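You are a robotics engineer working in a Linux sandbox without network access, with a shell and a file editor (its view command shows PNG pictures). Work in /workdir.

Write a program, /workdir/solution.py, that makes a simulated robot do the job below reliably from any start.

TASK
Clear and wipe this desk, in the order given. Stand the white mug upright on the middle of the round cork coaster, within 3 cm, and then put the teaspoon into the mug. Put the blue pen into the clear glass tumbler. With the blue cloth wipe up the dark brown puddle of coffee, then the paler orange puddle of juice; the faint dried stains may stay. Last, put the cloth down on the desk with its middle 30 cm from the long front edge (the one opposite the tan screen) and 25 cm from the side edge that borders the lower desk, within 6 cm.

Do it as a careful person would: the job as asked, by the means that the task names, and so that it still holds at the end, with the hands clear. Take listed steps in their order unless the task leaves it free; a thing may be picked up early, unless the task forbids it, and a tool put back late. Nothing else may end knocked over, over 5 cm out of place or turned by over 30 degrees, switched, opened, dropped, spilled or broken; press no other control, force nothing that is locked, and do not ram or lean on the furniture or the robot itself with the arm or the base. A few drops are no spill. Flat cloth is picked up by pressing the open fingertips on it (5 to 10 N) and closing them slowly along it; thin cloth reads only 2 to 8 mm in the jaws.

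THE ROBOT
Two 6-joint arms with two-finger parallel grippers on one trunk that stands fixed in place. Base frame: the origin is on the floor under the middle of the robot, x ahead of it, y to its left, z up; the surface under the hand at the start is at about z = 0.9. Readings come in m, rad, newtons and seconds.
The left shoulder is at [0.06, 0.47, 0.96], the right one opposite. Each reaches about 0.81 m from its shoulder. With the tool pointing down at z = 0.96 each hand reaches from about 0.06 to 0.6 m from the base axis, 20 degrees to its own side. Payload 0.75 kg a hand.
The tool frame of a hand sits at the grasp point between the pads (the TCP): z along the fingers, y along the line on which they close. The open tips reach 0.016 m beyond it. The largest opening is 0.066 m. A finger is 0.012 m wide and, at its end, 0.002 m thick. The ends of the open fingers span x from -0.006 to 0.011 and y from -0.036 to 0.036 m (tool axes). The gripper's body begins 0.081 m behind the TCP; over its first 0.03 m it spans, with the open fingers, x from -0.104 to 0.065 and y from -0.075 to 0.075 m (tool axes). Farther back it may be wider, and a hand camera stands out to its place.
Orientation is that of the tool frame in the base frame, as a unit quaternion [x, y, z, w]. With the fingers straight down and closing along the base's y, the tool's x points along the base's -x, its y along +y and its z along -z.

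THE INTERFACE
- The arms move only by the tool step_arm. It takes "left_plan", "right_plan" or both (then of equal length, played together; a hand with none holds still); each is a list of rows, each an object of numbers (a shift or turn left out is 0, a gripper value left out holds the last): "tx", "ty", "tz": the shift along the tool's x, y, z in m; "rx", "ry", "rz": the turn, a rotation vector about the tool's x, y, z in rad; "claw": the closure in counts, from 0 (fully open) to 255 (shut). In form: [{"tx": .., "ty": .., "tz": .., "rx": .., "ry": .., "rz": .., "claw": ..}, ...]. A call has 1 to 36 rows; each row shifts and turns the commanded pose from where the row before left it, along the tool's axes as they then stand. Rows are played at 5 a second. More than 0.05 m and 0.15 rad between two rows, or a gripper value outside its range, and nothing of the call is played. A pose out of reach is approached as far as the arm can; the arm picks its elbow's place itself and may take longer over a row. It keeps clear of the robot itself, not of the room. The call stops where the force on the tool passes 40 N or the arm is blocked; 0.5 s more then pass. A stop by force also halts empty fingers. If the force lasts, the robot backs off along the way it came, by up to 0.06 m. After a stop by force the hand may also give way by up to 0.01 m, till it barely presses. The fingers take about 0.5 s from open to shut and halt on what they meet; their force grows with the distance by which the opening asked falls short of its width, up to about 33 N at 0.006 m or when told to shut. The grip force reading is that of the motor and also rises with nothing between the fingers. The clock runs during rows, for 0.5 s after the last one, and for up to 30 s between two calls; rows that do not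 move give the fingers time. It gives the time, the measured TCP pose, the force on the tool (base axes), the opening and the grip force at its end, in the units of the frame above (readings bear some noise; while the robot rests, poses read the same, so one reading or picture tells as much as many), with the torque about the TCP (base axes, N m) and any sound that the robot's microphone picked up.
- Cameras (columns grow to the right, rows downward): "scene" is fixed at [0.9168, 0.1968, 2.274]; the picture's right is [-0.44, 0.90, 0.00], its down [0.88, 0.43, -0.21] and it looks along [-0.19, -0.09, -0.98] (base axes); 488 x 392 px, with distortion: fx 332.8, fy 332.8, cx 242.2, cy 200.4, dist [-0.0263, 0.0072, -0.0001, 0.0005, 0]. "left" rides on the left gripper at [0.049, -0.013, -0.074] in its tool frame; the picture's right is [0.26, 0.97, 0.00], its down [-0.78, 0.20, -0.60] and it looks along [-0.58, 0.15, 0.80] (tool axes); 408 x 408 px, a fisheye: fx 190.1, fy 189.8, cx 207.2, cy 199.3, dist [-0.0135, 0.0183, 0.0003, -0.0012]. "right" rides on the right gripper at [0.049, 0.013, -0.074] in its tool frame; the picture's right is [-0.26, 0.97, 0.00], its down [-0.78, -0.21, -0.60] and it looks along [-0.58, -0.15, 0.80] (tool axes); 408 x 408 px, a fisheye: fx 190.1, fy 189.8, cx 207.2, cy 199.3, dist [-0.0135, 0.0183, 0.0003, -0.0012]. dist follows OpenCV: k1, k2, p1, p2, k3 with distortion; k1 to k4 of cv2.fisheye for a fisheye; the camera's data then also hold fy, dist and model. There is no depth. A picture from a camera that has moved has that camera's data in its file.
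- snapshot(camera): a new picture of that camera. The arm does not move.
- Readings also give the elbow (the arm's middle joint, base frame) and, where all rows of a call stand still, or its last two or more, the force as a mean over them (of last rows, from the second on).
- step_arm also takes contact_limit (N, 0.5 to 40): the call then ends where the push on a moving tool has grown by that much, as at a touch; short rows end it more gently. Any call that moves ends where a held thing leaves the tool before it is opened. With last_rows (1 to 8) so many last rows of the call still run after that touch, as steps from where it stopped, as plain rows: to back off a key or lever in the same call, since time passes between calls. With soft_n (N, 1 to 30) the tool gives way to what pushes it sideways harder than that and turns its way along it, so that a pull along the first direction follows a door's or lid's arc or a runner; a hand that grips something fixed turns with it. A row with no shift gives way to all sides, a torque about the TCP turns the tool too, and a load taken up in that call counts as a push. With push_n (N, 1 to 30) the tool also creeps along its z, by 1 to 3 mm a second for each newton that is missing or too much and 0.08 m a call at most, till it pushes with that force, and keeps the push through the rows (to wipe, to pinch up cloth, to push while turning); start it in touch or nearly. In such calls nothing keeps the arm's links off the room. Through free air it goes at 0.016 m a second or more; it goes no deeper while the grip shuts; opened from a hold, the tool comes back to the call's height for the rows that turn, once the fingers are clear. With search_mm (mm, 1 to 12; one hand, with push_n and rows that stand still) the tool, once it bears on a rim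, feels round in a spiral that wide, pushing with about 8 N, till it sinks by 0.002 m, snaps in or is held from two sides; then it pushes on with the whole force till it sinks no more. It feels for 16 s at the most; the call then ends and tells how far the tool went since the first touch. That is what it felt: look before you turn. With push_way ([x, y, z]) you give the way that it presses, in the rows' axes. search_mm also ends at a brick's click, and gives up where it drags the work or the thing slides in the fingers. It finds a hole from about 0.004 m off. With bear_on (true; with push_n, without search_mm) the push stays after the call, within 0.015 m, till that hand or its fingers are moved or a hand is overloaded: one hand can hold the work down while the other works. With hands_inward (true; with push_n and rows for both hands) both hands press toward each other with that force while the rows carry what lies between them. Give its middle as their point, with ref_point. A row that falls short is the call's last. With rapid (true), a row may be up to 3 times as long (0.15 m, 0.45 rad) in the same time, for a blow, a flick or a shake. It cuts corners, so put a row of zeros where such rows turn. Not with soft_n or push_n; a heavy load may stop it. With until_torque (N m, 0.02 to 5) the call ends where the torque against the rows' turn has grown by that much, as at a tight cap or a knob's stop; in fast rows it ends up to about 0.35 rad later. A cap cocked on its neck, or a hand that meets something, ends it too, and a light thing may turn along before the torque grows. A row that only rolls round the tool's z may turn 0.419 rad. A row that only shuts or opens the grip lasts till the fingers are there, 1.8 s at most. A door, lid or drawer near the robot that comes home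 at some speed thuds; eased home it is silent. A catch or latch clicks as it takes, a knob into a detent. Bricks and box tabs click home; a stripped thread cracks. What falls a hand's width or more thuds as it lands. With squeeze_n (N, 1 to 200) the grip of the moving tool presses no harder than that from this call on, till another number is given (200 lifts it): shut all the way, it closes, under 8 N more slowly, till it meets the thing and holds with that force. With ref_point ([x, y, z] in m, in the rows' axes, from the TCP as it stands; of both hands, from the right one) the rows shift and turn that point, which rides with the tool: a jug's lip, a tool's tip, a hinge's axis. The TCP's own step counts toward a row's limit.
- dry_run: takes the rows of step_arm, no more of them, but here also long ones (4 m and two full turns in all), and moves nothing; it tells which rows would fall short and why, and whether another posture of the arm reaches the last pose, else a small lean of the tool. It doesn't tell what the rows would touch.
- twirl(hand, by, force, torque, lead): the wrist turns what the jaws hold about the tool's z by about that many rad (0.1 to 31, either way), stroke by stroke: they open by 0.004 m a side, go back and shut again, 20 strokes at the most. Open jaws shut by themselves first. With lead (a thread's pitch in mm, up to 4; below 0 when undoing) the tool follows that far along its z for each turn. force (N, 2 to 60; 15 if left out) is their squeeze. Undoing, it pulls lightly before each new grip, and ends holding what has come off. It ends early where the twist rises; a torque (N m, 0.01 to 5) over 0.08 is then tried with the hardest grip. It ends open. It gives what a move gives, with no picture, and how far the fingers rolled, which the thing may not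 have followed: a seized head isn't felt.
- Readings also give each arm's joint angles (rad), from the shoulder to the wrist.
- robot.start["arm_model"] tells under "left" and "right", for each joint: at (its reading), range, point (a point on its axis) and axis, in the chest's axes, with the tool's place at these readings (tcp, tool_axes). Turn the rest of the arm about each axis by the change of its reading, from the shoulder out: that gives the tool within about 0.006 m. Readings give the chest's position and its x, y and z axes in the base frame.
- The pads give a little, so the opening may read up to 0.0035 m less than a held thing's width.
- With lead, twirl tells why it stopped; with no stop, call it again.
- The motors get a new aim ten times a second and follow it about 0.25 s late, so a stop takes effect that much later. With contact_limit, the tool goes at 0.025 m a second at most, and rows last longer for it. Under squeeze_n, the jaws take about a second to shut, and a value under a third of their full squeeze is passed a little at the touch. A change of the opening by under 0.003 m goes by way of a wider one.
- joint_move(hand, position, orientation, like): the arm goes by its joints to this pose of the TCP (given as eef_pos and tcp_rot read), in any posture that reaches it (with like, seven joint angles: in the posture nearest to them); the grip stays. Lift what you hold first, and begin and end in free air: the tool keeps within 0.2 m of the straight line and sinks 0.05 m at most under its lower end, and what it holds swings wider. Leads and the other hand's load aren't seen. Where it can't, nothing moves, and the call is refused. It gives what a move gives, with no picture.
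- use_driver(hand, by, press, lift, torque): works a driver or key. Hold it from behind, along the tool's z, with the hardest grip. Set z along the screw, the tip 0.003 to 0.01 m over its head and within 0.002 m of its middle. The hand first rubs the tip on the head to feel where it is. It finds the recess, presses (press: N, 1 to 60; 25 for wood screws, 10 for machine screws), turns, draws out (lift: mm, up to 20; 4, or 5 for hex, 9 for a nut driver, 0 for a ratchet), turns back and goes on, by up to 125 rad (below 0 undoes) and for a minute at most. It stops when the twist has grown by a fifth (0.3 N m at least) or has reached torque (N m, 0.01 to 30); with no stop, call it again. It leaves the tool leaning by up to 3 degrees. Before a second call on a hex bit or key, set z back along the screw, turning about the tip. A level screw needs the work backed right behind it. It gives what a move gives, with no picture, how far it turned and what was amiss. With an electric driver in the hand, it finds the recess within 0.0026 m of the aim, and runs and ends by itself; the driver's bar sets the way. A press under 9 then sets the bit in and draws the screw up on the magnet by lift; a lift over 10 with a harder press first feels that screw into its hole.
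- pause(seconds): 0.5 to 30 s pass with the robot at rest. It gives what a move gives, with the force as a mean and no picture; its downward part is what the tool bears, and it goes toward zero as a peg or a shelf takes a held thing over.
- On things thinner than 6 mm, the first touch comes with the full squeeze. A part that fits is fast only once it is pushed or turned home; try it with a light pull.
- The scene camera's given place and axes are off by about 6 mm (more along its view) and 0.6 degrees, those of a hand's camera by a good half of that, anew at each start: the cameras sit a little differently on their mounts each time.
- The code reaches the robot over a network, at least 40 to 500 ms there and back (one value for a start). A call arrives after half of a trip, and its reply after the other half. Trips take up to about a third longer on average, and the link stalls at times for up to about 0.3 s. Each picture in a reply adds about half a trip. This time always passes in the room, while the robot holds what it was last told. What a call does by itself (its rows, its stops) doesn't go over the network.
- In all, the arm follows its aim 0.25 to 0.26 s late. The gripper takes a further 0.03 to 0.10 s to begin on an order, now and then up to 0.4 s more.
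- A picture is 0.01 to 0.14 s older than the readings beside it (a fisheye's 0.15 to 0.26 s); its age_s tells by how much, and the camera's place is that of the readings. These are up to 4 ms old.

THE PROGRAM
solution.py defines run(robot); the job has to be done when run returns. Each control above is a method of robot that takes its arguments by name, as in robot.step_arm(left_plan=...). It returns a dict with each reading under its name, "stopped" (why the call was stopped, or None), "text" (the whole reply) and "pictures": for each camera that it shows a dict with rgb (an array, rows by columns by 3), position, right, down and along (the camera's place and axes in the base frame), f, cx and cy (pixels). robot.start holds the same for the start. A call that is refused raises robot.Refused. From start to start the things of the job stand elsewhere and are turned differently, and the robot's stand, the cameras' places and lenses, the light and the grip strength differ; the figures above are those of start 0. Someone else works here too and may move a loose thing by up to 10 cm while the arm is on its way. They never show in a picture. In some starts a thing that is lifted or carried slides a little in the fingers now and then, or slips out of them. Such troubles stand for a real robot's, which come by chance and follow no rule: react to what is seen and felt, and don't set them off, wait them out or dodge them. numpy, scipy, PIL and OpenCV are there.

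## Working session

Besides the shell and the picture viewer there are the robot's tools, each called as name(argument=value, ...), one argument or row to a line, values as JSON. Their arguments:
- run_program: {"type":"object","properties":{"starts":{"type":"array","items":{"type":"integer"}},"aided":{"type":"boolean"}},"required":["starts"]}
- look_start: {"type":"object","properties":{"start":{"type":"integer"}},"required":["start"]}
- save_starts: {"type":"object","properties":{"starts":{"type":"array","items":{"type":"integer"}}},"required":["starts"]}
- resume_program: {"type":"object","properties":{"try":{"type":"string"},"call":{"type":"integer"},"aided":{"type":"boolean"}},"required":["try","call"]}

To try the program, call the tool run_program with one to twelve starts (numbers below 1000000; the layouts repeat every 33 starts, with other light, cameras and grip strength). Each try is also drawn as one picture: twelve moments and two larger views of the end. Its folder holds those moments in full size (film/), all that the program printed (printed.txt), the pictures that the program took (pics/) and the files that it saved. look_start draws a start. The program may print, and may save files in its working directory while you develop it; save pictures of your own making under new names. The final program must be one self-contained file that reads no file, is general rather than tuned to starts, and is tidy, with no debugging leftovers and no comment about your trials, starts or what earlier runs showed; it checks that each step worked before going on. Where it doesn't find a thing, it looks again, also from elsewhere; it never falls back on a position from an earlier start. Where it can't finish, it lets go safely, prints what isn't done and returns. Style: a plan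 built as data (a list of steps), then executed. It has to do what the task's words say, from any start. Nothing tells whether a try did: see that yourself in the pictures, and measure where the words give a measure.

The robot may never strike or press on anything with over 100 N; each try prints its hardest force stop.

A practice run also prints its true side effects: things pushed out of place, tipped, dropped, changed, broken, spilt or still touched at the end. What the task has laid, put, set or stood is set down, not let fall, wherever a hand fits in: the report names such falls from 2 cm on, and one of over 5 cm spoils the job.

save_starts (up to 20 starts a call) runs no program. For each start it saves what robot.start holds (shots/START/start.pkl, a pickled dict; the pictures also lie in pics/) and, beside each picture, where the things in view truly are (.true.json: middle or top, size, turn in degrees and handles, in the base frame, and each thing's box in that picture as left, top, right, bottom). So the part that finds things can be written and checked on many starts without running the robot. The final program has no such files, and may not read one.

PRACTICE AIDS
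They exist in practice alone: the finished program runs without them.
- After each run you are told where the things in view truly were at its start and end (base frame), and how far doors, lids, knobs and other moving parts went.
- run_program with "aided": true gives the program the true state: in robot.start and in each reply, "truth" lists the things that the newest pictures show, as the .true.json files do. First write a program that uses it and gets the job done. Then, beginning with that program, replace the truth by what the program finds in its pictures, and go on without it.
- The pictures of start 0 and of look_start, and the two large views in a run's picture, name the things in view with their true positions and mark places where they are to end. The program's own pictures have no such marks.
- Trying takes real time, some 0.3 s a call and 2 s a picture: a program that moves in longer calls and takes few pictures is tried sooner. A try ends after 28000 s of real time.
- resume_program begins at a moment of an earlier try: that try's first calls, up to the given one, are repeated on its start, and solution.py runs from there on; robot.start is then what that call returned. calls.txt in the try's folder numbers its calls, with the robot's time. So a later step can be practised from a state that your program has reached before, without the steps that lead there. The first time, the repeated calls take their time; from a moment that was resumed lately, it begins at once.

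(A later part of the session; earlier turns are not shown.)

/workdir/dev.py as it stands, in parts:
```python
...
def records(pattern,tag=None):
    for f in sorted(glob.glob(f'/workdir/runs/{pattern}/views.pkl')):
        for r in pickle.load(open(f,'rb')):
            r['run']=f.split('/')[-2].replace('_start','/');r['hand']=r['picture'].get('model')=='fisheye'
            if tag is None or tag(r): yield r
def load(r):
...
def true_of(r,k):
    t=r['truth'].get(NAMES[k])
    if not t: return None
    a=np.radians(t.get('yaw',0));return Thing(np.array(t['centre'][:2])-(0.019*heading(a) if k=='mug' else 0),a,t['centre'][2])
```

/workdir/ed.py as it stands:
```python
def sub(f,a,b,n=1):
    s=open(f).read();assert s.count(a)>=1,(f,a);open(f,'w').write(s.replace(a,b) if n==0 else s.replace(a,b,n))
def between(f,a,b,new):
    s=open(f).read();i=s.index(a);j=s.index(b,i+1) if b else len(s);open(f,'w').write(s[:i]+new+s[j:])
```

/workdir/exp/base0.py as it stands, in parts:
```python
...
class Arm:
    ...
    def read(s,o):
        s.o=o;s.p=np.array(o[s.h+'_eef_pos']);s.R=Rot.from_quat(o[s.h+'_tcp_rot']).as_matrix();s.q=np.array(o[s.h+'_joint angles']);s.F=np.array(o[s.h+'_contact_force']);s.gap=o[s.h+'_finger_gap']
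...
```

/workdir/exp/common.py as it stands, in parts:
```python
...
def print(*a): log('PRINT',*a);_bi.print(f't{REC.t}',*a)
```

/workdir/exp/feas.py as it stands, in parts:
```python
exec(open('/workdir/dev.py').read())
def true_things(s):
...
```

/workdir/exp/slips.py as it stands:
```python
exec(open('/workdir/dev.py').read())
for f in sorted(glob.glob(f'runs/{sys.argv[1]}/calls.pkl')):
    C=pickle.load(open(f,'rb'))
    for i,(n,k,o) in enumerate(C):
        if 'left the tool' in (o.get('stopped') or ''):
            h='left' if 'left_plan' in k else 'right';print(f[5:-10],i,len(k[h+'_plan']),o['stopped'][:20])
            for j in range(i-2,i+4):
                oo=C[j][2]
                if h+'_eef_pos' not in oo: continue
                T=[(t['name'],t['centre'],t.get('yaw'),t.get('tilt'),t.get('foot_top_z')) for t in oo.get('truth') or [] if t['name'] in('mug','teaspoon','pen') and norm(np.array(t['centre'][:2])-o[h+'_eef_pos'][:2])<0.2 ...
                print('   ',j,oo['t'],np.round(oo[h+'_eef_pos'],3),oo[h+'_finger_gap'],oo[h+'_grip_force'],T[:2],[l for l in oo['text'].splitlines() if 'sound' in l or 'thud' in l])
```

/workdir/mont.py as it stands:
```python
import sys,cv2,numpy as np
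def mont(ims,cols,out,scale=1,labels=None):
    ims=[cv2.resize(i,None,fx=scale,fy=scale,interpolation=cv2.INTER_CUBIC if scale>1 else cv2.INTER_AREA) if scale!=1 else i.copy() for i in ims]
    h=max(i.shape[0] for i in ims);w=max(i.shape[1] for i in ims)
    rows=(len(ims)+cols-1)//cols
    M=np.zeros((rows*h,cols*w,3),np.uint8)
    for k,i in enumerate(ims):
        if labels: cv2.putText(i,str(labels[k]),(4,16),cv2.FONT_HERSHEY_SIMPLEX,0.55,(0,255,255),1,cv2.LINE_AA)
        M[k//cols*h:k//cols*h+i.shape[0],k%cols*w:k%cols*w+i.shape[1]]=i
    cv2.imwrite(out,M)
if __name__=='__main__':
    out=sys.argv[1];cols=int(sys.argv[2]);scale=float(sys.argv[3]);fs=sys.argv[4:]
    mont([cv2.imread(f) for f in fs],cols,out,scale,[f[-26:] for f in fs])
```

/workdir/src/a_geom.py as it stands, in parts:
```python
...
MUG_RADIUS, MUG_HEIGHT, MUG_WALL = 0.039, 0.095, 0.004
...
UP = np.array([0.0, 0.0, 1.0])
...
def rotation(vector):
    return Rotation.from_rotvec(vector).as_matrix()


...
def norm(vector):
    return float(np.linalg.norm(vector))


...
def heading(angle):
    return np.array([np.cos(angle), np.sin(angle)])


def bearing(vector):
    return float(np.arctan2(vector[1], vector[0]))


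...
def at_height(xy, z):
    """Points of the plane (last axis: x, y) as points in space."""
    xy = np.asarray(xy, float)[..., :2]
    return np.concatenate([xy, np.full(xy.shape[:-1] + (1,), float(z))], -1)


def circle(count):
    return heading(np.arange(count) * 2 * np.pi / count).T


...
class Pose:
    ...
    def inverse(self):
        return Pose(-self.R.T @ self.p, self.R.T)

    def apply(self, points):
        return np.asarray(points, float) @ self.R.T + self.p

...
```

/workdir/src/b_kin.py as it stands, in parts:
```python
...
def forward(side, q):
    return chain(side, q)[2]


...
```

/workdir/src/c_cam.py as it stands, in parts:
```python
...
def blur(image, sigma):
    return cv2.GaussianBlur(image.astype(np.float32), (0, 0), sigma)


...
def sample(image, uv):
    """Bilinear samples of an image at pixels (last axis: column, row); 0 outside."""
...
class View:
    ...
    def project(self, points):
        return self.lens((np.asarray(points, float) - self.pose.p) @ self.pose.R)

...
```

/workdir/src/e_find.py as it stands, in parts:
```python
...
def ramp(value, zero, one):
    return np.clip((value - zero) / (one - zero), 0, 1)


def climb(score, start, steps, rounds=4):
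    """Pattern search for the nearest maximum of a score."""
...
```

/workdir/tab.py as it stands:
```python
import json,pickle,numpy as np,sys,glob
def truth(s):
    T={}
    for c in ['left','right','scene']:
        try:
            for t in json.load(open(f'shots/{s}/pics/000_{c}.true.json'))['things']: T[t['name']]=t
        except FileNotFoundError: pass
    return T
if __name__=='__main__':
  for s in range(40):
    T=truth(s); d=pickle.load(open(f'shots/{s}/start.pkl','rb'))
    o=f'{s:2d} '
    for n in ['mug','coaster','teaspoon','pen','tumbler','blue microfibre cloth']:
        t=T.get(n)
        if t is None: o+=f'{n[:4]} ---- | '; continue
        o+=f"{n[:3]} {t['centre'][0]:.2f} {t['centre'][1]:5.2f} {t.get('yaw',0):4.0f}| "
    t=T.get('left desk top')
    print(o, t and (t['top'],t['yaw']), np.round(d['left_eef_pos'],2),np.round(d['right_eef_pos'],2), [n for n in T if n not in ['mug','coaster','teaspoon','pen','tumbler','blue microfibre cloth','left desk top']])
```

```bash
cd /workdir && diff <(sed -n 1,125p /tmp/src_bak2/i_grips.py) <(sed -n 1,125p src/i_grips.py) | head -90; cat dev.py | sed -n 1,200p | grep -n "def " ; sed -n '/def records/,/^def true_of/p' dev.py; sed -n '/def mont/,/^def /p' dev.py
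```

```text
5c5
< RIM_DEPTH, MUG_LIFT = 0.026, 0.04
---
> RIM_DEPTH = 0.03
8c8
< EASY = 2.2
---
> EASY, AWKWARD = 2.2, 3.6
18c18,20
<     poses on the way to where it lets go. Its weight turns it by `twist` about the fingers."""
---
>     poses on the way to where it lets go. Its weight turns it by `twist` about the fingers.
>     A stick's grip serves to "insert" it into its cup, to "relay" it to a spot from which that is
>     easy, or only to "nudge" it."""
25a28
>     purpose: str = "insert"
52a56,61
> def mug_lift(pose):
>     """How far to lift a mug with the tool in this pose: so little that it lands on its foot if it
>     slips, and more for leaning fingers, from which it hangs askew."""
>     return 0.017 + 0.008 * ramp(np.arccos(-pose.R[2, 2]), 0.5, 1.0)
> 
> 
100c109
<         poses = (raised(grip.side, down, MUG_LIFT - COASTER_HEIGHT / 2), down)
---
>         poses = (raised(grip.side, down, mug_lift(down) - COASTER_HEIGHT + 0.001), down)
107c116,122
< def stick_grip(room, side, stick, reverse, from_end, tilt, roll, skew=0.0, lean=0.0):
---
> def fingertips_at(spot, R):
>     """The tool's pose with these axes and the ends of the fingers on the desk at that spot."""
>     pose = Pose(at_height(spot, DESK_Z + 0.005) - R @ (0.004, 0, TIP - 0.005), R)
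>     return pose.moved((DESK_Z - pose.apply(FINGER_ENDS)[:, 2].min()) * UP)
> 
> 
> def stick_grip(room, side, stick, reverse, from_end, tilt, roll, skew=0.0):
110,125c125
<     R = about_z(ahead + skew) @ about_x(lean) @ tool_axes(0, tilt, roll)
<     spot = at_height(stick.xy - behind * heading(ahead), DESK_Z + 0.005)
<     grasp = Pose(spot - R @ (0.004, 0, TIP - 0.005), R)
<     grasp = grasp.moved((DESK_Z - grasp.apply(FINGER_ENDS)[:, 2].min()) * UP)
<     taken = Pose(spot + at_height(behind * heading(ahead + skew), 0), about_z(ahead + skew))
<     gap = STICK_GAP + (FULL_GAP - STICK_GAP) * ramp(abs(skew), 0.1, 0.7)
<     cost = 0.3 * abs(tilt) + 3 * skew ** 2 + 20 * lean ** 2 + ramp(from_end, 0.02, 0.008)
<     return Grip(side, grasp, grasp.inverse() @ taken, gap,
<                 cost + strain(room, side, (backed_off(grasp), grasp), gap))
< 
< 
< def insert_into(room, grip, cup):
<     """The cost and the tool's poses for standing the gripped stick in a cup: over it and in it."""
<     options, toward = [], bearing(cup.xy - SHOULDER[grip.side][:2])
<     for swing, lean, flip in product(np.radians(np.arange(-80, 81, 16)), np.radians([0, -10, 10, -19, 19]),
<                                      (0, np.pi)):
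---
>     R = tool_axes(ahead + skew, tilt, roll)
7:def start(s): return pickle.load(open(f'/workdir/shots/{s}/start.pkl','rb'))
8:def tone_img(t):
10:def true_desk(s):
14:def rd(d,h): return Pose(np.array(d[h+'_eef_pos']),Rotation.from_quat(d[h+'_tcp_rot']).as_matrix())
15:def qq(d,h): return np.delete(d[h+'_joint angles'],2)
16:def scene_view(d,pic=None):
20:def draw(v,F,scale=4,crop=None,tone=False):
23:    def pl(P,closed=False,col=(0,255,0)): cv2.polylines(im,[((v.project(P)+0.5)*scale-0.5).round().astype(np.int32)],closed,col,1)
35:def calls(run): return pickle.load(open(f'/workdir/runs/{run}/calls.pkl','rb'))
36:def state_at(C,i):
41:def records(pattern,tag=None):
46:def load(r):
56:def true_of(r,k):
def records(pattern,tag=None):
    for f in sorted(glob.glob(f'/workdir/runs/{pattern}/views.pkl')):
        for r in pickle.load(open(f,'rb')):
            r['run']=f.split('/')[-2].replace('_start','/');r['hand']=r['picture'].get('model')=='fisheye'
            if tag is None or tag(r): yield r
def load(r):
    p=dict(r['picture']);p['rgb']=cv2.imdecode(p['png'],1)[...,::-1]
    v=View(p);v.pose=Pose(*r['pose']);v.seen=np.unpackbits(r['seen'])[:v.seen.size].reshape(v.seen.shape)>0
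    D=r['desk'] and Desk(**r['desk'])
    if not r['hand']:
        v.seen[:]=True
        for h,a in r['arms'].items(): hide_arm(v,h,*a)
        if r['load'] in('spoon','pen'):
            h=r['grip'][0];v.hide((forward(h,r['arms'][h][0])@Pose(*r['grip'][1:3])).apply(STICK_LOAD),1)
    return v.balance(D),D,{k:Thing(**t) for k,t in r['things'].items()}
def true_of(r,k):
```

```bash
cd /workdir && sed -n 56,80p dev.py; cat > exp/heldmug_show.py <<'EOF'
exec(open('/workdir/dev.py').read())
import sys
ims=[]
for r in records(sys.argv[1],lambda r:r['load']=='mug' and r['hand']):
    v,D,T=load(r);h=r['grip'][0];e=forward(h,r['arms'][h][0])@Pose(*r['grip'][1:3])
    im=np.ascontiguousarray(v.rgb.copy())
    for rad,z,c in((MUG_RADIUS,MUG_HEIGHT,(0,255,0)),):
        for u in v.project(e.apply(at_height(rad*circle(60),z))): cv2.circle(im,tuple(int(x) for x in u.round()),1,c,-1)
    t=r['truth']['mug']
    cv2.putText(im,f"{r['run']} #{r['call']} tilt{t.get('tilt')} dz{(t['centre'][2]-e.apply((0.019,0,0.047))[2])*1e3:.0f}",(2,12),0,0.45,(255,255,0),1)
    ims.append(im)
print(len(ims))
ims=ims[::max(1,len(ims)//int(sys.argv[2]))][:int(sys.argv[2])]
while len(ims)%4: ims.append(ims[0]*0)
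from PIL import Image
Image.fromarray(np.vstack([np.hstack(ims[i:i+4]) for i in range(0,len(ims),4)])).save('/tmp/hm.png')
EOF
python exp/heldmug_show.py '016*' 12
```

```text
def true_of(r,k):
    t=r['truth'].get(NAMES[k])
    if not t: return None
    a=np.radians(t.get('yaw',0));return Thing(np.array(t['centre'][:2])-(0.019*heading(a) if k=='mug' else 0),a,t['centre'][2])
30
```

View /tmp/hm.png

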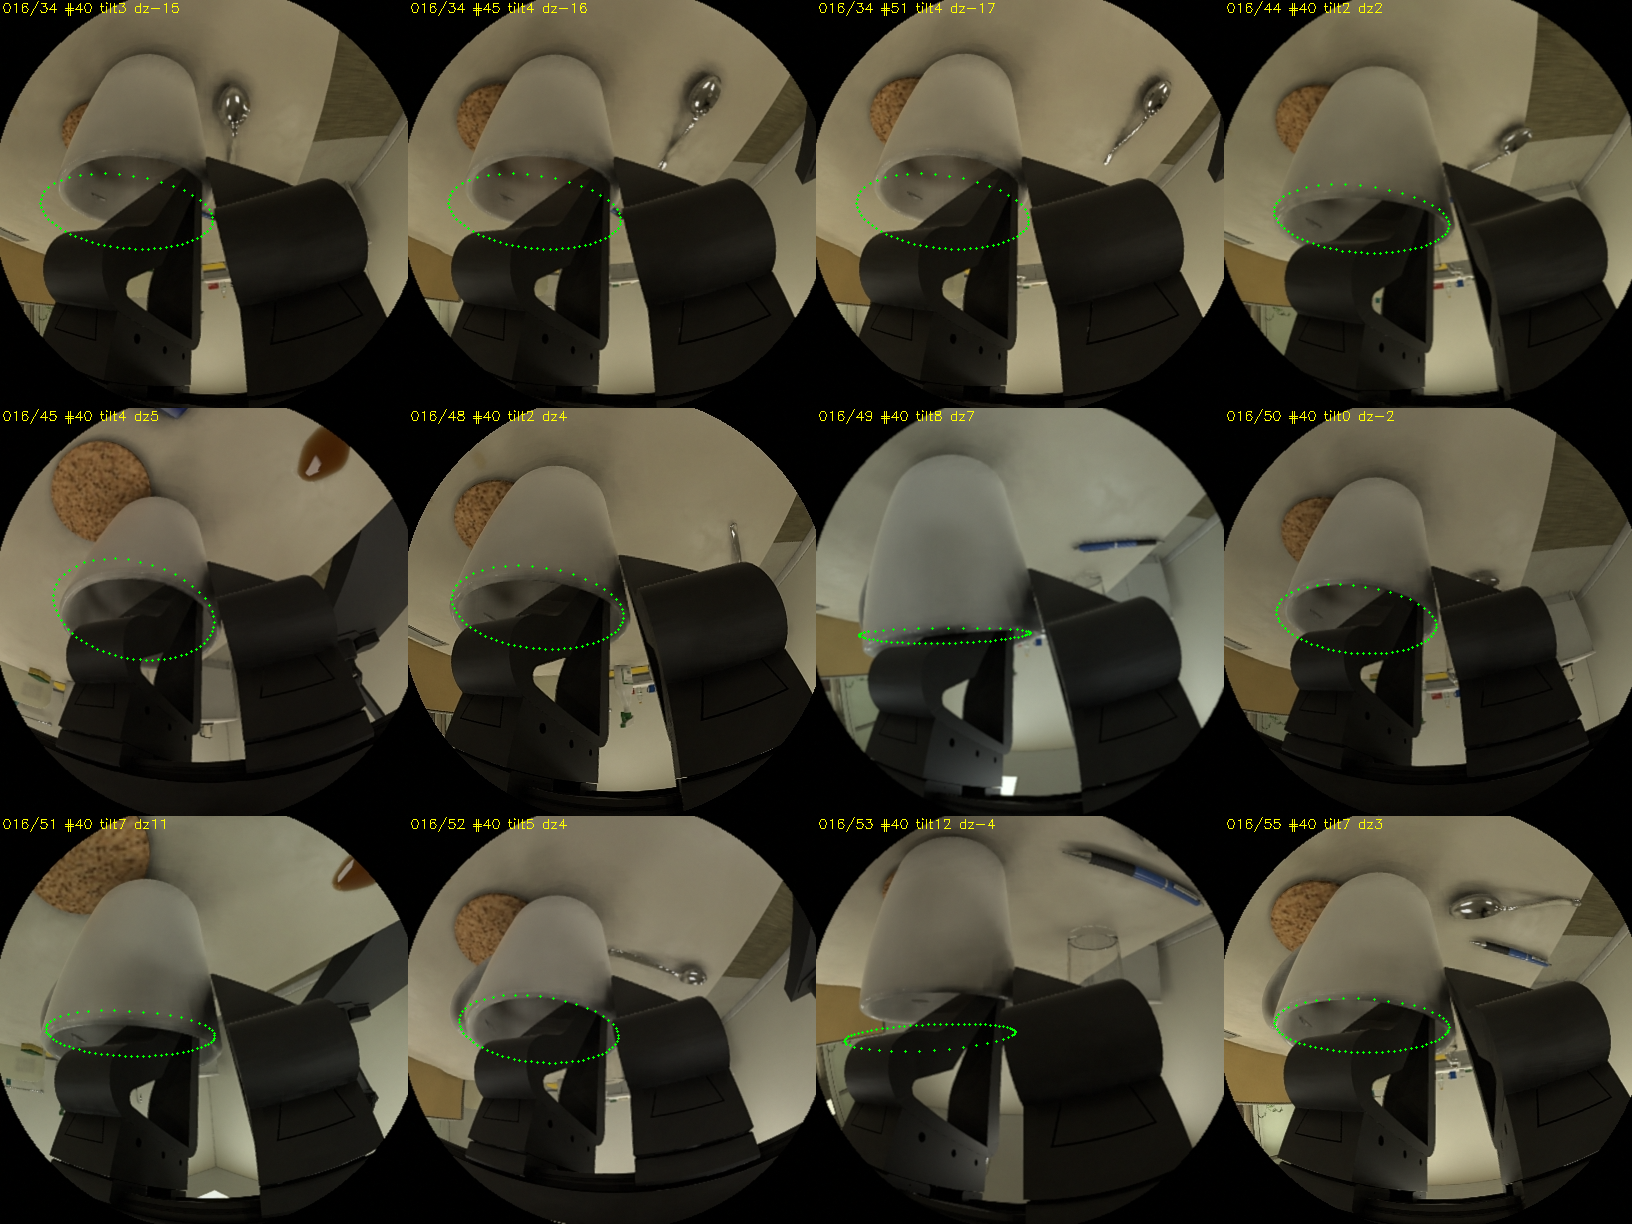

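```bash
cd /workdir && python exp/slips.py 2>&1 | grep -i mug | tail -12; cat > /tmp/t.py <<'EOF'
exec(open('/workdir/dev.py').read())
ims=[]
R=list(records('01[3-6]*',lambda r:r['load']=='mug' and r['hand']))
print(len(R))
for r in R[::len(R)//8][:8]:
    v,D,T=load(r)
    w=np.clip(128+v.tone[...,1]*600,0,255).astype(np.uint8);l=np.clip(170+v.tone[...,0]*250,0,255).astype(np.uint8)
    ims.append(np.hstack([w[:280,:280],l[:280,:280]]))
from PIL import Image
Image.fromarray(np.vstack([np.hstack(ims[i:i+2]) for i in range(0,8,2)])).save('/tmp/hm.png')
EOF
python /tmp/t.py
```

```text
79
```

View /tmp/hm.png

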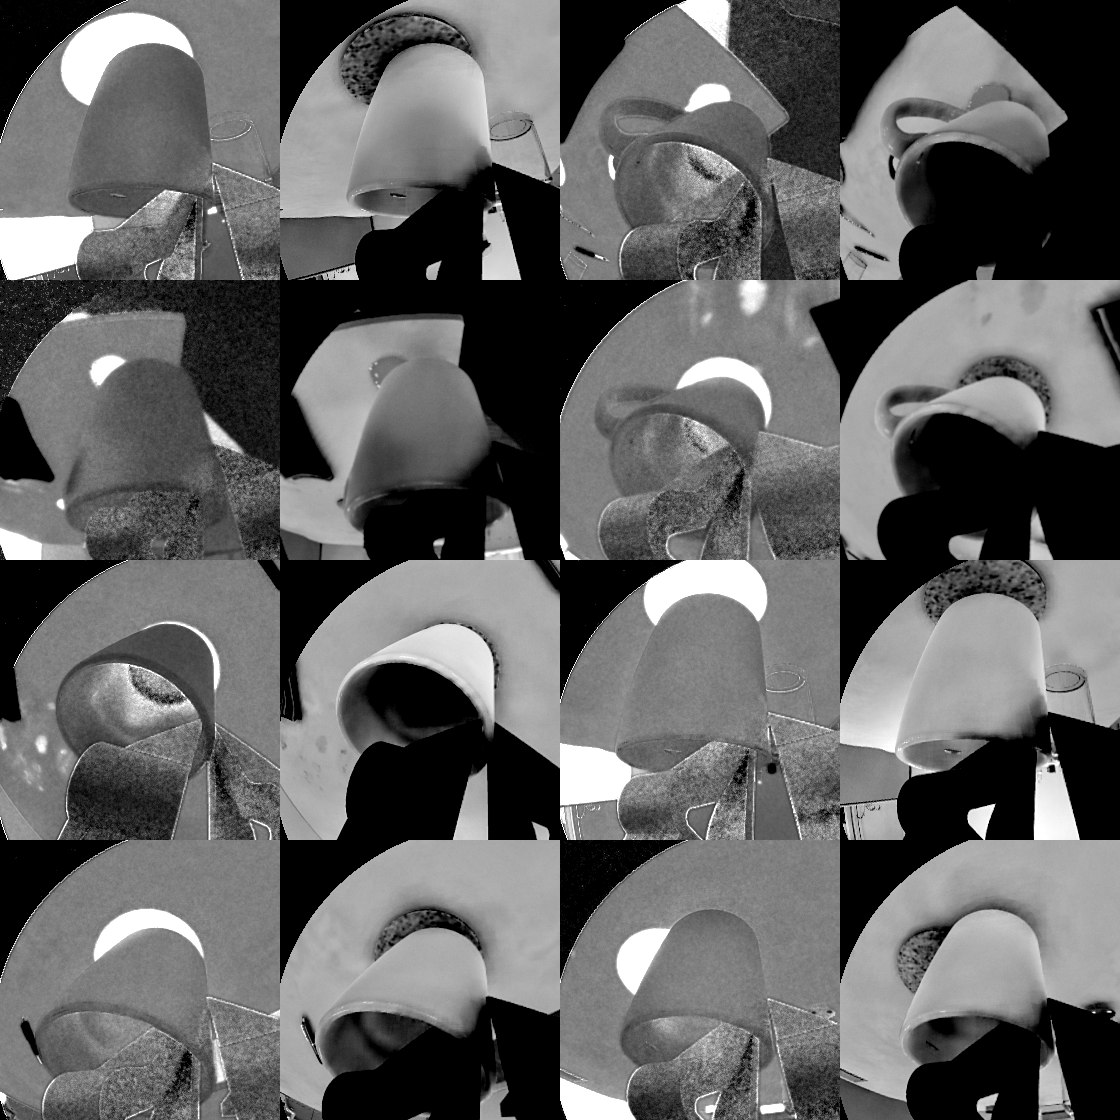

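```bash
cd /workdir && cat > /tmp/fit.py <<'EOF'
def mug_edges(eye):
    """The curves along which a mug shows edges to an eye, in the mug's axes."""
    toward, spread = bearing(eye), np.arccos(min(MUG_RADIUS / norm(eye[:2]), 0.9))
    near = heading(toward + spread * np.linspace(-1, 1, 14)).T
    far = -heading(toward + (np.pi - spread) * np.linspace(-1, 1, 14)).T
    foot, top = at_height(FOOTR * near, FOOTZ), MUG_HEIGHT - 0.002
    sides = [np.linspace(at_height(FOOTR * near[i], 0.006), at_height(MUG_RADIUS * near[i], top), 14) for i in (0, -1)]
    lip = at_height((MUG_RADIUS - MUG_WALL * (eye[2] > MUG_HEIGHT)) * near, MUG_HEIGHT)
    return np.array([lip, foot, *sides, at_height(MUG_RADIUS * far, top)])
FOOTR,FOOTZ=0.037,0.003

def held_mug(view, expected):
    """The pose of a mug in the hand whose camera took the picture."""
    pinch = np.array([0, 0, MUG_HEIGHT - 0.015])
    def posed(state):
        R = rotation((*state[3:], 0))
        return expected @ Pose(state[:3] + pinch - R @ pinch, R)
    def match(slopes, state):
        pose = posed(state)
        uv = view.project(pose.apply(mug_edges(pose.inverse().apply(view.pose.p))))
        along = np.gradient(uv, axis=1)
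        along /= np.linalg.norm(along, axis=-1, keepdims=True) + 1e-9
        slope = sample(slopes, uv).reshape(*uv.shape, 2)
        across, lengthwise = (np.linalg.norm((way[..., None] * slope).sum(-2), axis=-1) for way in (along[..., ::-1] * (1, -1), along))
        shown = sample(view.seen, uv); shown[0] = 2
        edge = (across - 1.5*lengthwise).clip(0) / (across + 1)
        return (shown * edge).sum() / (shown.sum() + 10) - PRI * np.sum((state / (0.01, 0.01, 0.015, 0.2, 0.2)) ** 2)
    def slopes(sigma,g):
        soft = blur(view.tone[..., :2] * (1, 1.5), sigma).astype(np.float32)
        return np.dstack(np.gradient(soft, axis=(1, 0))) * g
    coarse, fine = partial(match, slopes(3.0,G0)), partial(match, slopes(1.2,G1))
    starts = [np.array([0, 0, z, a, b]) for z, a, b in product(np.arange(-0.024, 0.013, 0.004), *[np.arange(-0.21, 0.22, 0.07)] * 2)]
    steps = np.array([0.003, 0.003, 0.003, 0.04, 0.04])
    fits = [climb(fine, climb(coarse, start, steps, 2)[0], steps / 3, 2) for start in sorted(starts, key=coarse)[-6:]]
    state, score = max(fits, key=lambda fit: fit[1])
    return posed(state), score, state
PRI,G0,G1=0.015,200,100
EOF
cat > exp/evalheld.py <<'EOF'
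exec(open('/workdir/dev.py').read())
import sys,time
if len(sys.argv)>2: exec(open('/tmp/fit.py').read())
if len(sys.argv)>3: exec(sys.argv[3])
ims=[];E=[]
for r in records(sys.argv[1],lambda r:r['load']=='mug' and r['hand']):
    v,D,T=load(r);h=r['grip'][0];e=forward(h,r['arms'][h][0])@Pose(*r['grip'][1:3])
    t0=time.time();P,sc,st=held_mug(v,e);dt=time.time()-t0
    t=r['truth']['mug'];c=np.array(t['centre'])-at_height(0.019*heading(np.radians(t['yaw'])),0)
    tl=lambda P:np.degrees(np.arccos(P.R[2,2]))
    e0=(e.apply((0,0,0.047))-c)*1e3;e1=(P.apply((0,0,0.047))-c)*1e3
    E.append((*e0,tl(e)-t.get('tilt',0),*e1,tl(P)-t.get('tilt',0),sc))
    im=np.ascontiguousarray(v.rgb.copy())
    for u in v.project(P.apply(mug_edges(P.inverse().apply(v.pose.p)))).reshape(-1,2): cv2.circle(im,tuple(int(x) for x in u.round()),1,(0,255,0),-1)
    im=im[:272,:272].copy() if (e.inverse()@forward(h,r['arms'][h][0])).inverse().p[1]<0 else im[:272,-272:].copy()
    cv2.putText(im,f"{r['run']} #{r['call']} {sc:.2f} t{t.get('tilt')}/{tl(P):.0f} {e1.round().astype(int)}",(2,12),0,0.4,(255,255,0),1)
    ims.append((-(abs(e1[2])+abs(E[-1][7])),len(ims),im))
E=np.array(E);np.set_printoptions(precision=1,suppress=True)
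print(len(E),'dt',dt,'\nmean',E.mean(0),'\nstd ',E.std(0),'\nmax ',np.abs(E).max(0),'\nscore',np.percentile(E[:,-1],[0,5,25,50,100]).round(2).tolist())
ims=[i[2] for i in sorted(ims)][:20]
from PIL import Image
Image.fromarray(np.vstack([np.hstack(ims[i:i+5]) for i in range(0,len(ims)//5*5,5)])).save('/tmp/hm.png')
EOF
python exp/evalheld.py '01[3-6]*' 1
```

```text
79 dt 0.330564022064209 
mean [-1.2 -1.5 -1.7 -3.6 -1.7 -0.5 -3.   2.2  0.6] 
std  [5.3 4.1 6.9 3.4 5.2 4.7 5.8 4.3 0.1] 
max  [17.9 13.4 17.7 12.8 15.6 13.1 17.5 14.8  0.7] 
score [0.34, 0.39, 0.52, 0.58, 0.71]
```

View /tmp/hm.png

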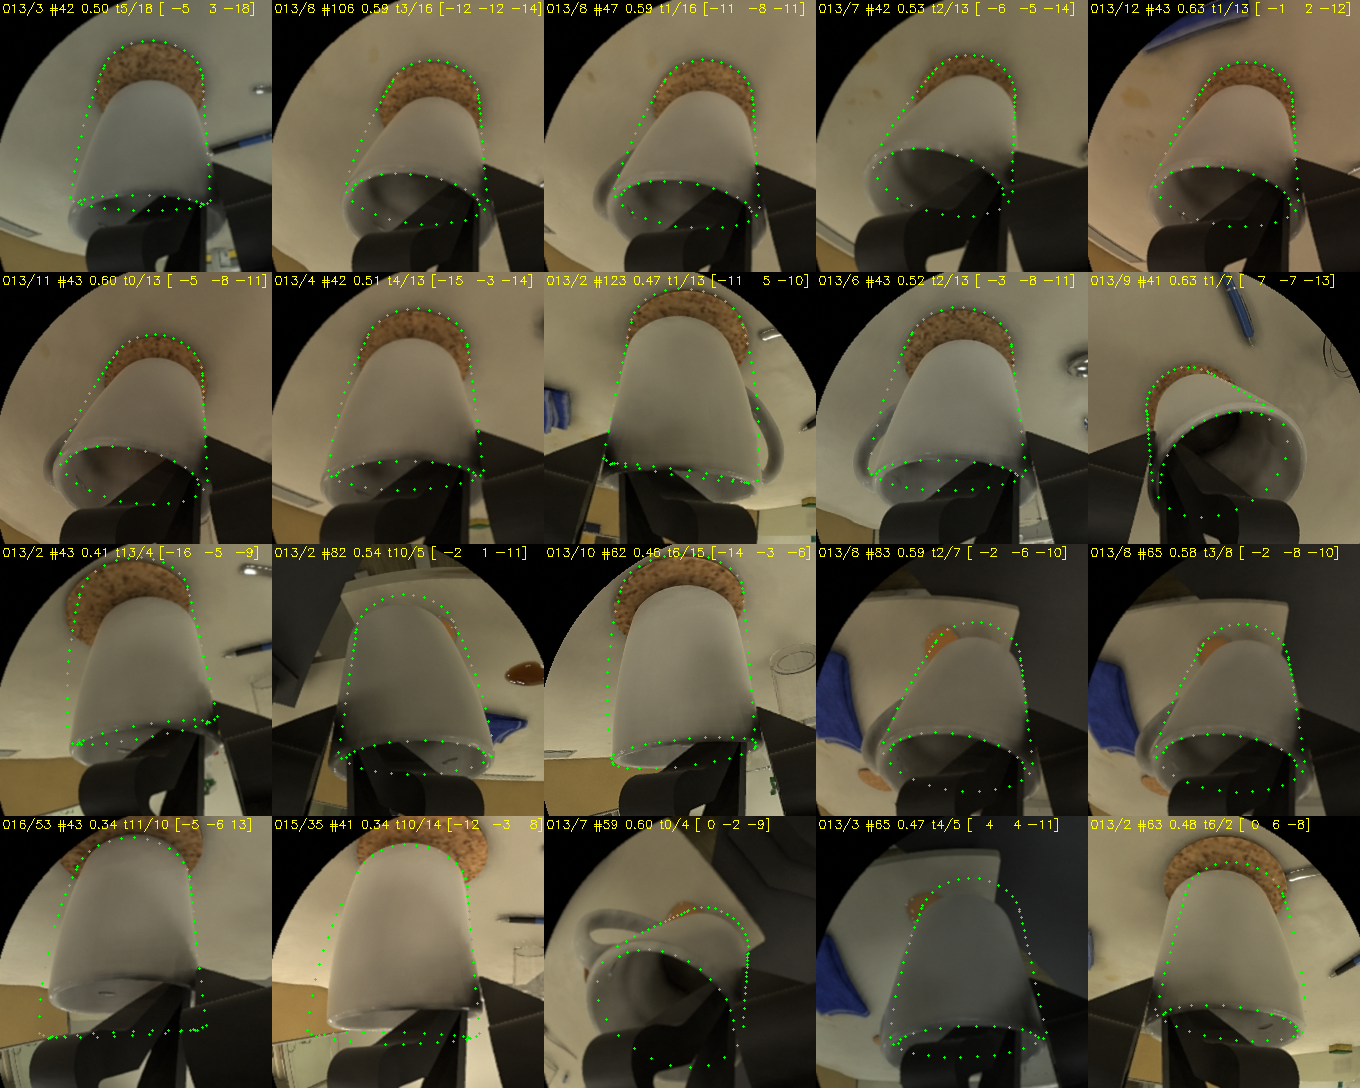

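```bash
cd /workdir && cat > /tmp/fit.py <<'EOF'
def mug_edges(eye):
    """The curves along which a mug shows edges to an eye, in the mug's axes."""
    toward, spread = bearing(eye), np.arccos(min(MUG_RADIUS / norm(eye[:2]), 0.9))
    near = heading(toward + spread * np.linspace(-1, 1, 14)).T
    far = -heading(toward + (np.pi - spread) * np.linspace(-1, 1, 14)).T
    foot, top = at_height(FOOTR * near, FOOTZ), MUG_HEIGHT - 0.002
    left, right = [np.linspace(at_height(SIDER * near[i], 0.01), at_height(TOPR * near[i], top), 14) for i in (0, -1)]
    lip = at_height((TOPR - WALL * (eye[2] > MUG_HEIGHT)) * near, MUG_HEIGHT)
    return np.array([lip[::-1], foot, left[::-1], right, at_height(TOPR * far, top)])
FOOTR,FOOTZ,SIDER,TOPR,WALL=0.036,0.003,0.037,0.039,0.004

def held_mug(view, tool, expected):
    """The pose of a mug in the hand whose camera took the picture."""
    pinch = tool.apply((0.004, 0, 0.004))
    light, warmth = view.tone[..., 0], view.tone[..., 1]
    china = blur(ramp(warmth, 0.08, 0.0) * ramp(warmth, -0.45, -0.3) * ramp(light, -1.1, -0.7), 1)
    seen = view.seen.astype(np.float32)
    def posed(state):
        R = rotation(state[2:])
        return Pose(pinch + R @ (expected.p - pinch) + state[0] * UP + state[1] * tool.R[:, 1], R @ expected.R)
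    def match(slopes, state):
        pose = posed(state)
        uv = view.project(pose.apply(mug_edges(pose.inverse().apply(view.pose.p))))
        along = np.gradient(uv, axis=1)
        along /= np.linalg.norm(along, axis=-1, keepdims=True) + 1e-9
        inward = along[..., ::-1] * (SG, -SG)
        slope = sample(slopes, uv).reshape(*uv.shape, 2)
        across, lengthwise = (np.linalg.norm((way[..., None] * slope).sum(-2), axis=-1) for way in (inward, along))
        shown = sample(seen, uv); shown[0] = LIPW
        edge = (across - 1.5*lengthwise).clip(0) / (across + 1)
        inside = sample(china, uv + 4 * inward)
        return (shown * (edge * inside + CH*inside)).sum() / (shown.sum() + 10) - PRI * np.sum((state / (0.015, 0.003, 0.2, 0.2, 0.2)) ** 2)
    def slopes(sigma,g):
        soft = blur(view.tone[..., :2] * (1, 1.5), sigma).astype(np.float32)
        return np.dstack(np.gradient(soft, axis=(1, 0))) * g
    coarse, fine = partial(match, slopes(3.0,G0)), partial(match, slopes(1.2,G1))
    starts = [np.array([z, 0, a, b, 0]) for z, a, b in product(np.arange(-0.024, 0.013, 0.004), *[np.arange(-0.21, 0.22, 0.07)] * 2)]
    steps = np.array([0.003, 0.002, 0.04, 0.04, 0.06])
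    fits = [climb(fine, climb(coarse, start, steps, 2)[0], steps / 3, 2) for start in sorted(starts, key=coarse)[-NS:]]
    state, score = max(fits, key=lambda fit: fit[1])
    return posed(state), score, state
PRI,G0,G1,SG,LIPW,CH,NS=0.015,200,100,1,2,0.0,10
EOF
sed -i 's/held_mug(v,e)/held_mug(v,forward(h,r["arms"][h][0]),e)/' exp/evalheld.py
python exp/evalheld.py '01[3-6]*' 1 'SG=-1' | tail -4 &  python exp/evalheld.py '01[3-6]*' 1 'SG=1'; wait
```

```text
mean [-1.2 -1.5 -1.7 -3.6 -2.4 -2.4 -6.3  4.8  0.3] 
std  [5.3 4.1 6.9 3.4 6.8 5.7 6.9 5.6 0.1] 
max  [17.9 13.4 17.7 12.8 15.9 13.1 17.5 17.   0.4] 
score [0.16, 0.19, 0.27, 0.3, 0.43]
79 dt 0.48827242851257324 
mean [-1.2 -1.5 -1.7 -3.6  0.7  0.6 -0.9  2.1  0.5] 
std  [5.3 4.1 6.9 3.4 6.  4.9 7.1 5.4 0.1] 
max  [17.9 13.4 17.7 12.8 17.  17.  21.  20.   0.7] 
score [0.16, 0.35, 0.45, 0.52, 0.67]
```

```bash
cd /workdir && python exp/evalheld.py '01[3-6]*' 1 'SG=1' >/dev/null
```

```text
(no output)
```

View /tmp/hm.png

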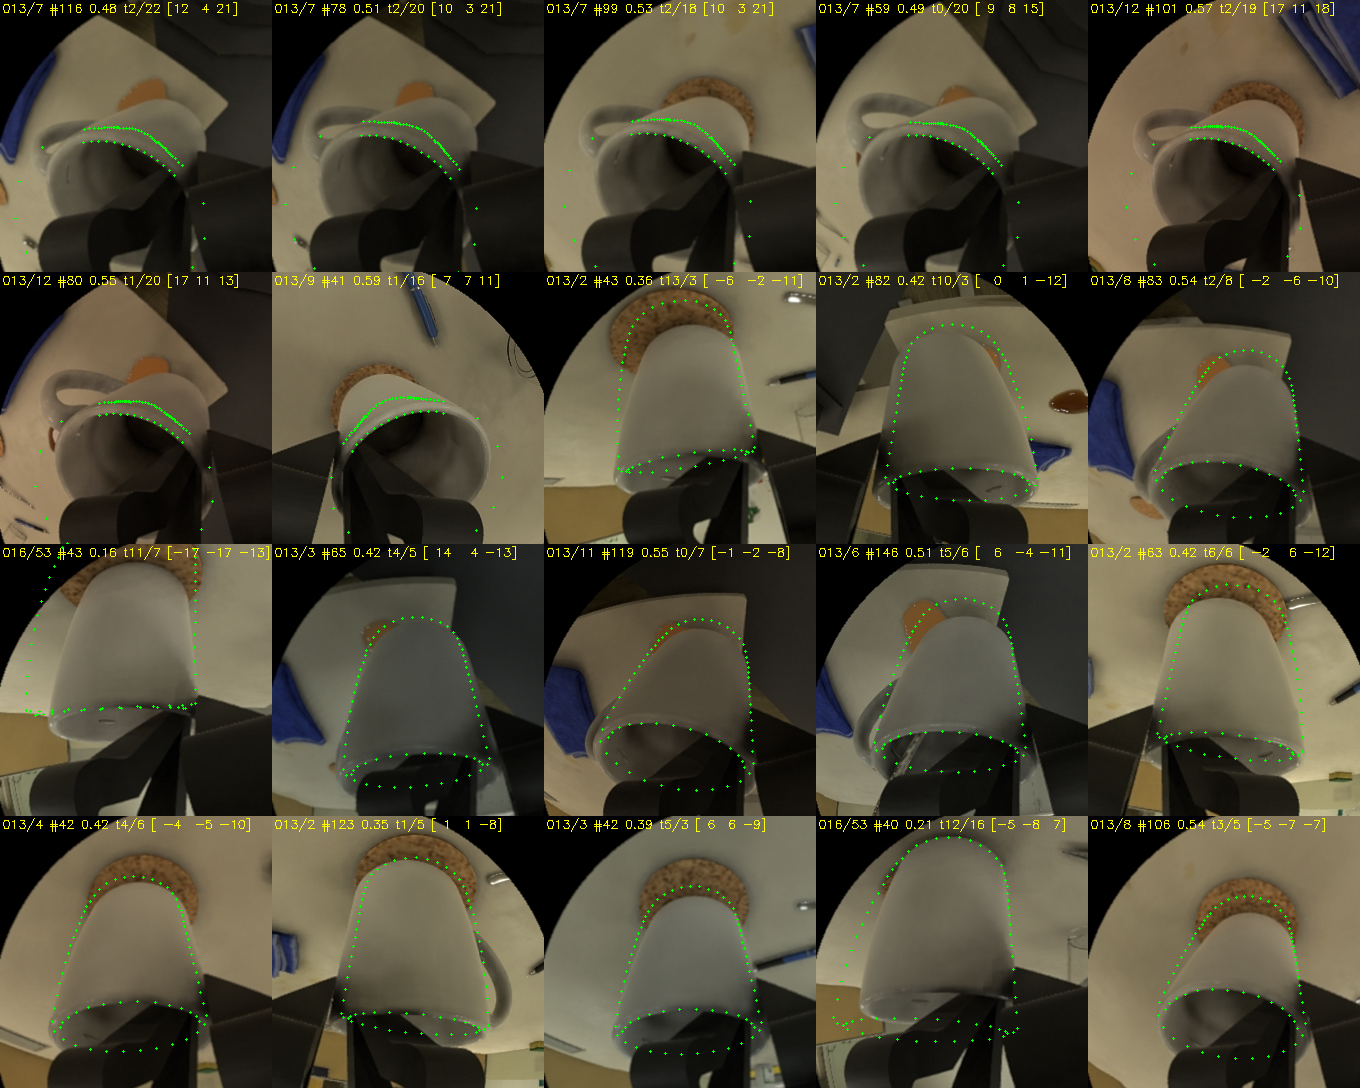

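```bash
cd /workdir && cat > /tmp/t.py <<'EOF'
exec(open('/workdir/dev.py').read())
ims=[]
R=list(records('016*',lambda r:r['load'] is None and r['hand'] and r['name']=='mug' and 'reach_for' in r['tag']))
for r in R[:12:2]:
    v,D,T=load(r);t=true_of(r,'mug')
    im=cv2.resize(v.rgb,None,fx=3,fy=3,interpolation=cv2.INTER_CUBIC);im=np.clip(im*1.4,0,255).astype(np.uint8)
    for rad,z,c in((0.039,0.095,(0,255,0)),(0.039,0.0,(255,0,0)),(0.032,0,(0,0,255))):
        U=v.project(at_height(t.xy+rad*circle(40),0.9+z))
        for u in U: cv2.circle(im,tuple(int(x) for x in ((u+.5)*3).round()),1,c,-1)
    c=(v.project(at_height(t.xy,0.96))*3).astype(int).clip(260,408*3-260)
    ims.append(im[c[1]-260:c[1]+260,c[0]-260:c[0]+260])
from PIL import Image
Image.fromarray(np.vstack([np.hstack(ims[i:i+3]) for i in range(0,6,3)])).save('/tmp/hm.png')
EOF
python /tmp/t.py
```

```text
(no output)
```

View /tmp/hm.png

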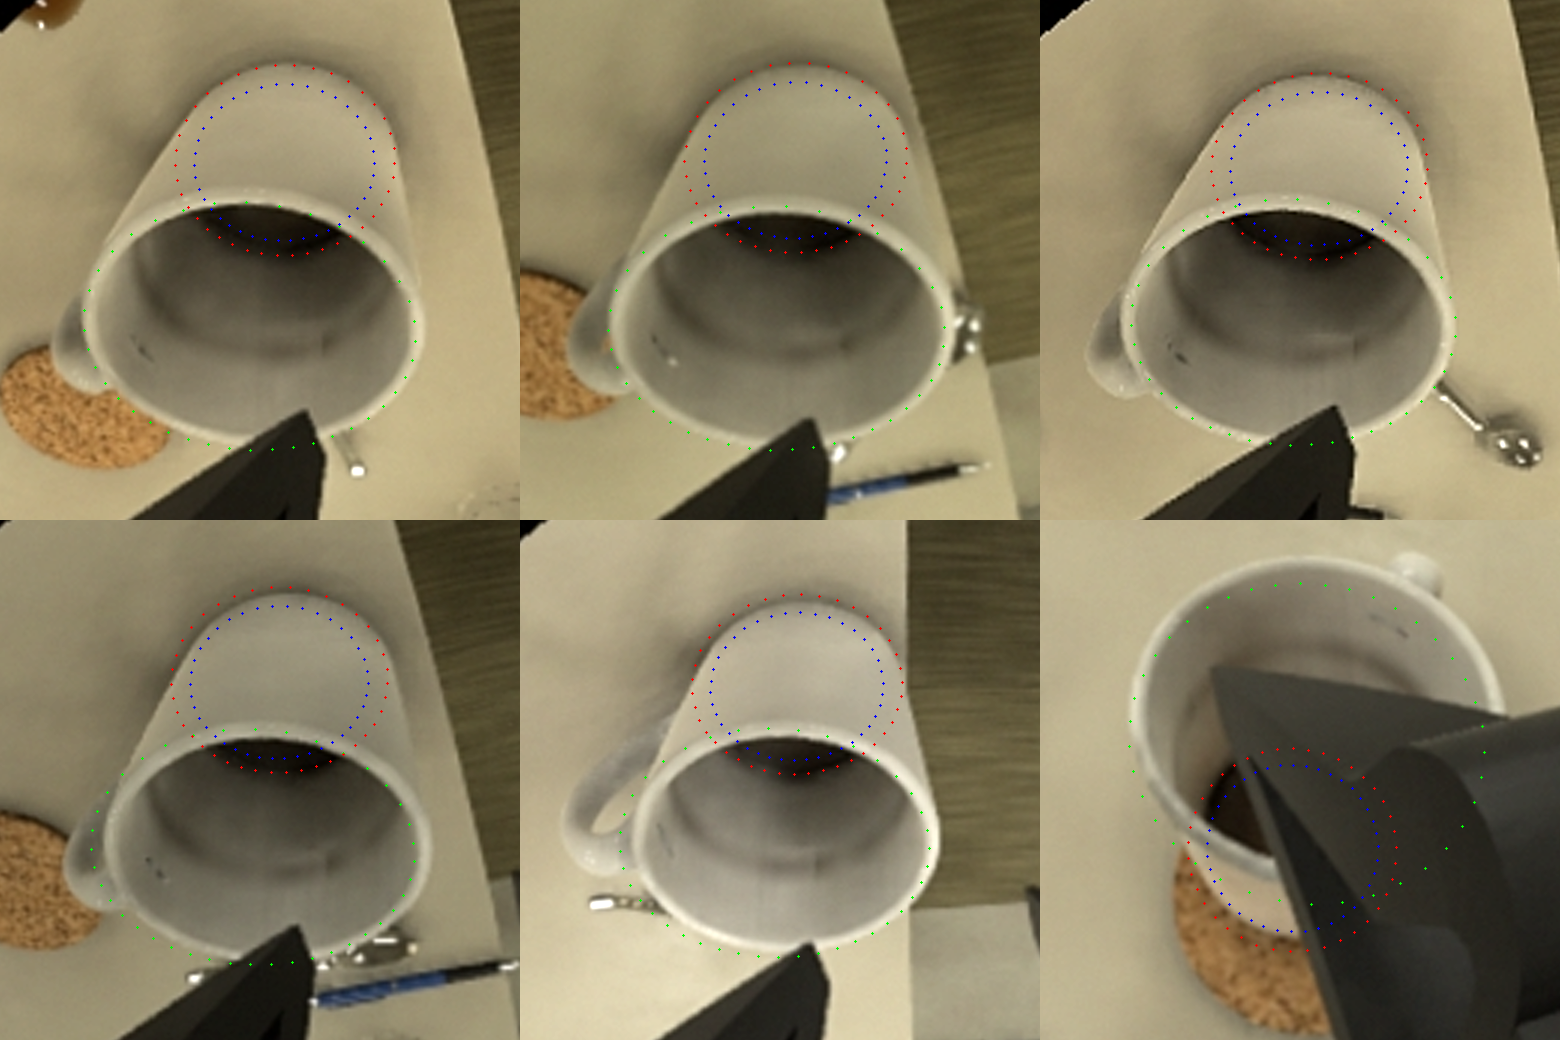

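```bash
cd /workdir && python - <<'EOF'
exec(open('ed.py').read())
f='/tmp/fit.py'
sub(f,'''        along /= np.linalg.norm(along, axis=-1, keepdims=True) + 1e-9
''','''        length = np.linalg.norm(along, axis=-1) + 1e-9
        along /= length[..., None]
''')
sub(f,'''shown[0] = LIPW
''','''shown[0] = LIPW
        shown *= length
''')
sub(f,'(shown.sum() + 10)','(shown.sum() + LEN)')
sub(f,'(0.015, 0.003, 0.2','(0.015, YP, 0.2')
sub(f,'PRI,G0','LEN,YP=100,0.005\nPRI,G0')
sub(f,'=0.036,0.003,0.037,0.039,0.004','=0.038,0.006,0.039,0.040,0.004')
EOF
cat > exp/tuneheld.py <<'EOF'
exec(open('/workdir/dev.py').read())
import sys,time
exec(open('/tmp/fit.py').read())
S=[]
for r in list(records('01[4-6]*',lambda r:r['load']=='mug' and r['hand'])):
    v,D,T=load(r);h=r['grip'][0];tool=forward(h,r['arms'][h][0]);e=tool@Pose(*r['grip'][1:3])
    t=r['truth']['mug'];c=np.array(t['centre'])-at_height(0.019*heading(np.radians(t['yaw'])),0)
    S.append((v,tool,e,c,t.get('tilt',0)))
np.set_printoptions(precision=1,suppress=True)
base=dict(globals())
for opt in sys.argv[1:]:
    exec(open('/tmp/fit.py').read());exec(opt);E=[]
    for v,tool,e,c,tilt in S:
        P,sc,st=held_mug(v,tool,e);E.append((*(P.apply((0,0,0.047))-c)*1e3,np.degrees(np.arccos(P.R[2,2]))-tilt,sc*100,st[1]*1e3))
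    E=np.array(E);print(opt,len(E),'med',np.median(E,0),'std',E.std(0),'max',np.abs(E).max(0)[:4],flush=True)
EOF
python exp/tuneheld.py pass 'FOOTZ=0.009' 'FOOTZ=0.003' 'FOOTR=0.036' 'TOPR=0.041;SIDER=0.04' & python exp/tuneheld.py 'WALL=0.003' 'WALL=0.005' 'SIDER=0.04' 'TOPR=0.039' 'YP=0.01' ; wait
```

```text
WALL=0.003 42 med [-0.3  1.1 -1.2  0.2 53.6 -0. ] std [3.  4.6 2.3 1.5 9.6 0.8] max [ 6.7 13.5  5.8  3.5]
pass 42 med [-0.6  1.5 -1.4  0.4 54.4  0.3] std [3.2 4.8 2.  1.4 9.4 0.9] max [ 8.6 14.7  5.   2.9]
WALL=0.005 42 med [-1.3  1.3 -0.3  1.  54.5  1. ] std [2.8 4.6 1.9 1.5 9.2 1. ] max [ 6.5 12.9  5.5  3.3]
FOOTZ=0.009 42 med [-0.9  1.5 -1.8  0.1 53.6  0.2] std [2.9 4.8 1.8 1.3 9.2 0.8] max [ 7.3 14.   5.4  3.4]
SIDER=0.04 42 med [-0.6  1.5 -1.   0.3 52.7  0. ] std [2.8 4.8 2.  1.4 9.3 1.1] max [ 6.7 13.9  5.1  3.3]
FOOTZ=0.003 42 med [-0.5  1.3 -0.8  0.8 55.3  0. ] std [3.  4.7 2.4 1.4 9.8 1.1] max [ 7.3 14.   5.3  4.8]
TOPR=0.039 42 med [-1.4  1.   0.2  1.2 55.   0.8] std [3.3 4.7 2.1 1.5 8.9 0.9] max [ 8.3 13.7  4.6  3.1]
FOOTR=0.036 42 med [-1.3  1.  -1.8 -0.4 52.   0.3] std [2.8 4.8 2.2 1.6 8.9 0.9] max [ 7.3 14.   6.9  4. ]
YP=0.01 42 med [-0.7  1.5 -1.1  0.4 54.4  0.3] std [3.2 4.8 2.  1.4 9.4 1. ] max [ 8.6 14.7  5.   2.9]
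TOPR=0.041;SIDER=0.04 42 med [-0.2  1.7 -1.6  0.1 51.9 -0.3] std [3.3 5.3 2.8 1.5 9.7 1.2] max [11.5 15.3 16.3  6.1]
```

```bash
cd /workdir && python exp/evalheld.py '01[3-6]*' 1 'FOOTR,FOOTZ,SIDER,TOPR,WALL=0.039,0.006,0.039,0.039,0.0035'
```

```text
79 dt 0.5094876289367676 
mean [-1.2 -1.5 -1.7 -3.6  1.5 -0.1 -2.2  1.3  0.5] 
std  [5.3 4.1 6.9 3.4 4.4 4.2 3.7 2.8 0.1] 
max  [17.9 13.4 17.7 12.8 13.1 13.5 12.2 11.7  0.7] 
score [0.2, 0.39, 0.49, 0.55, 0.66]
```

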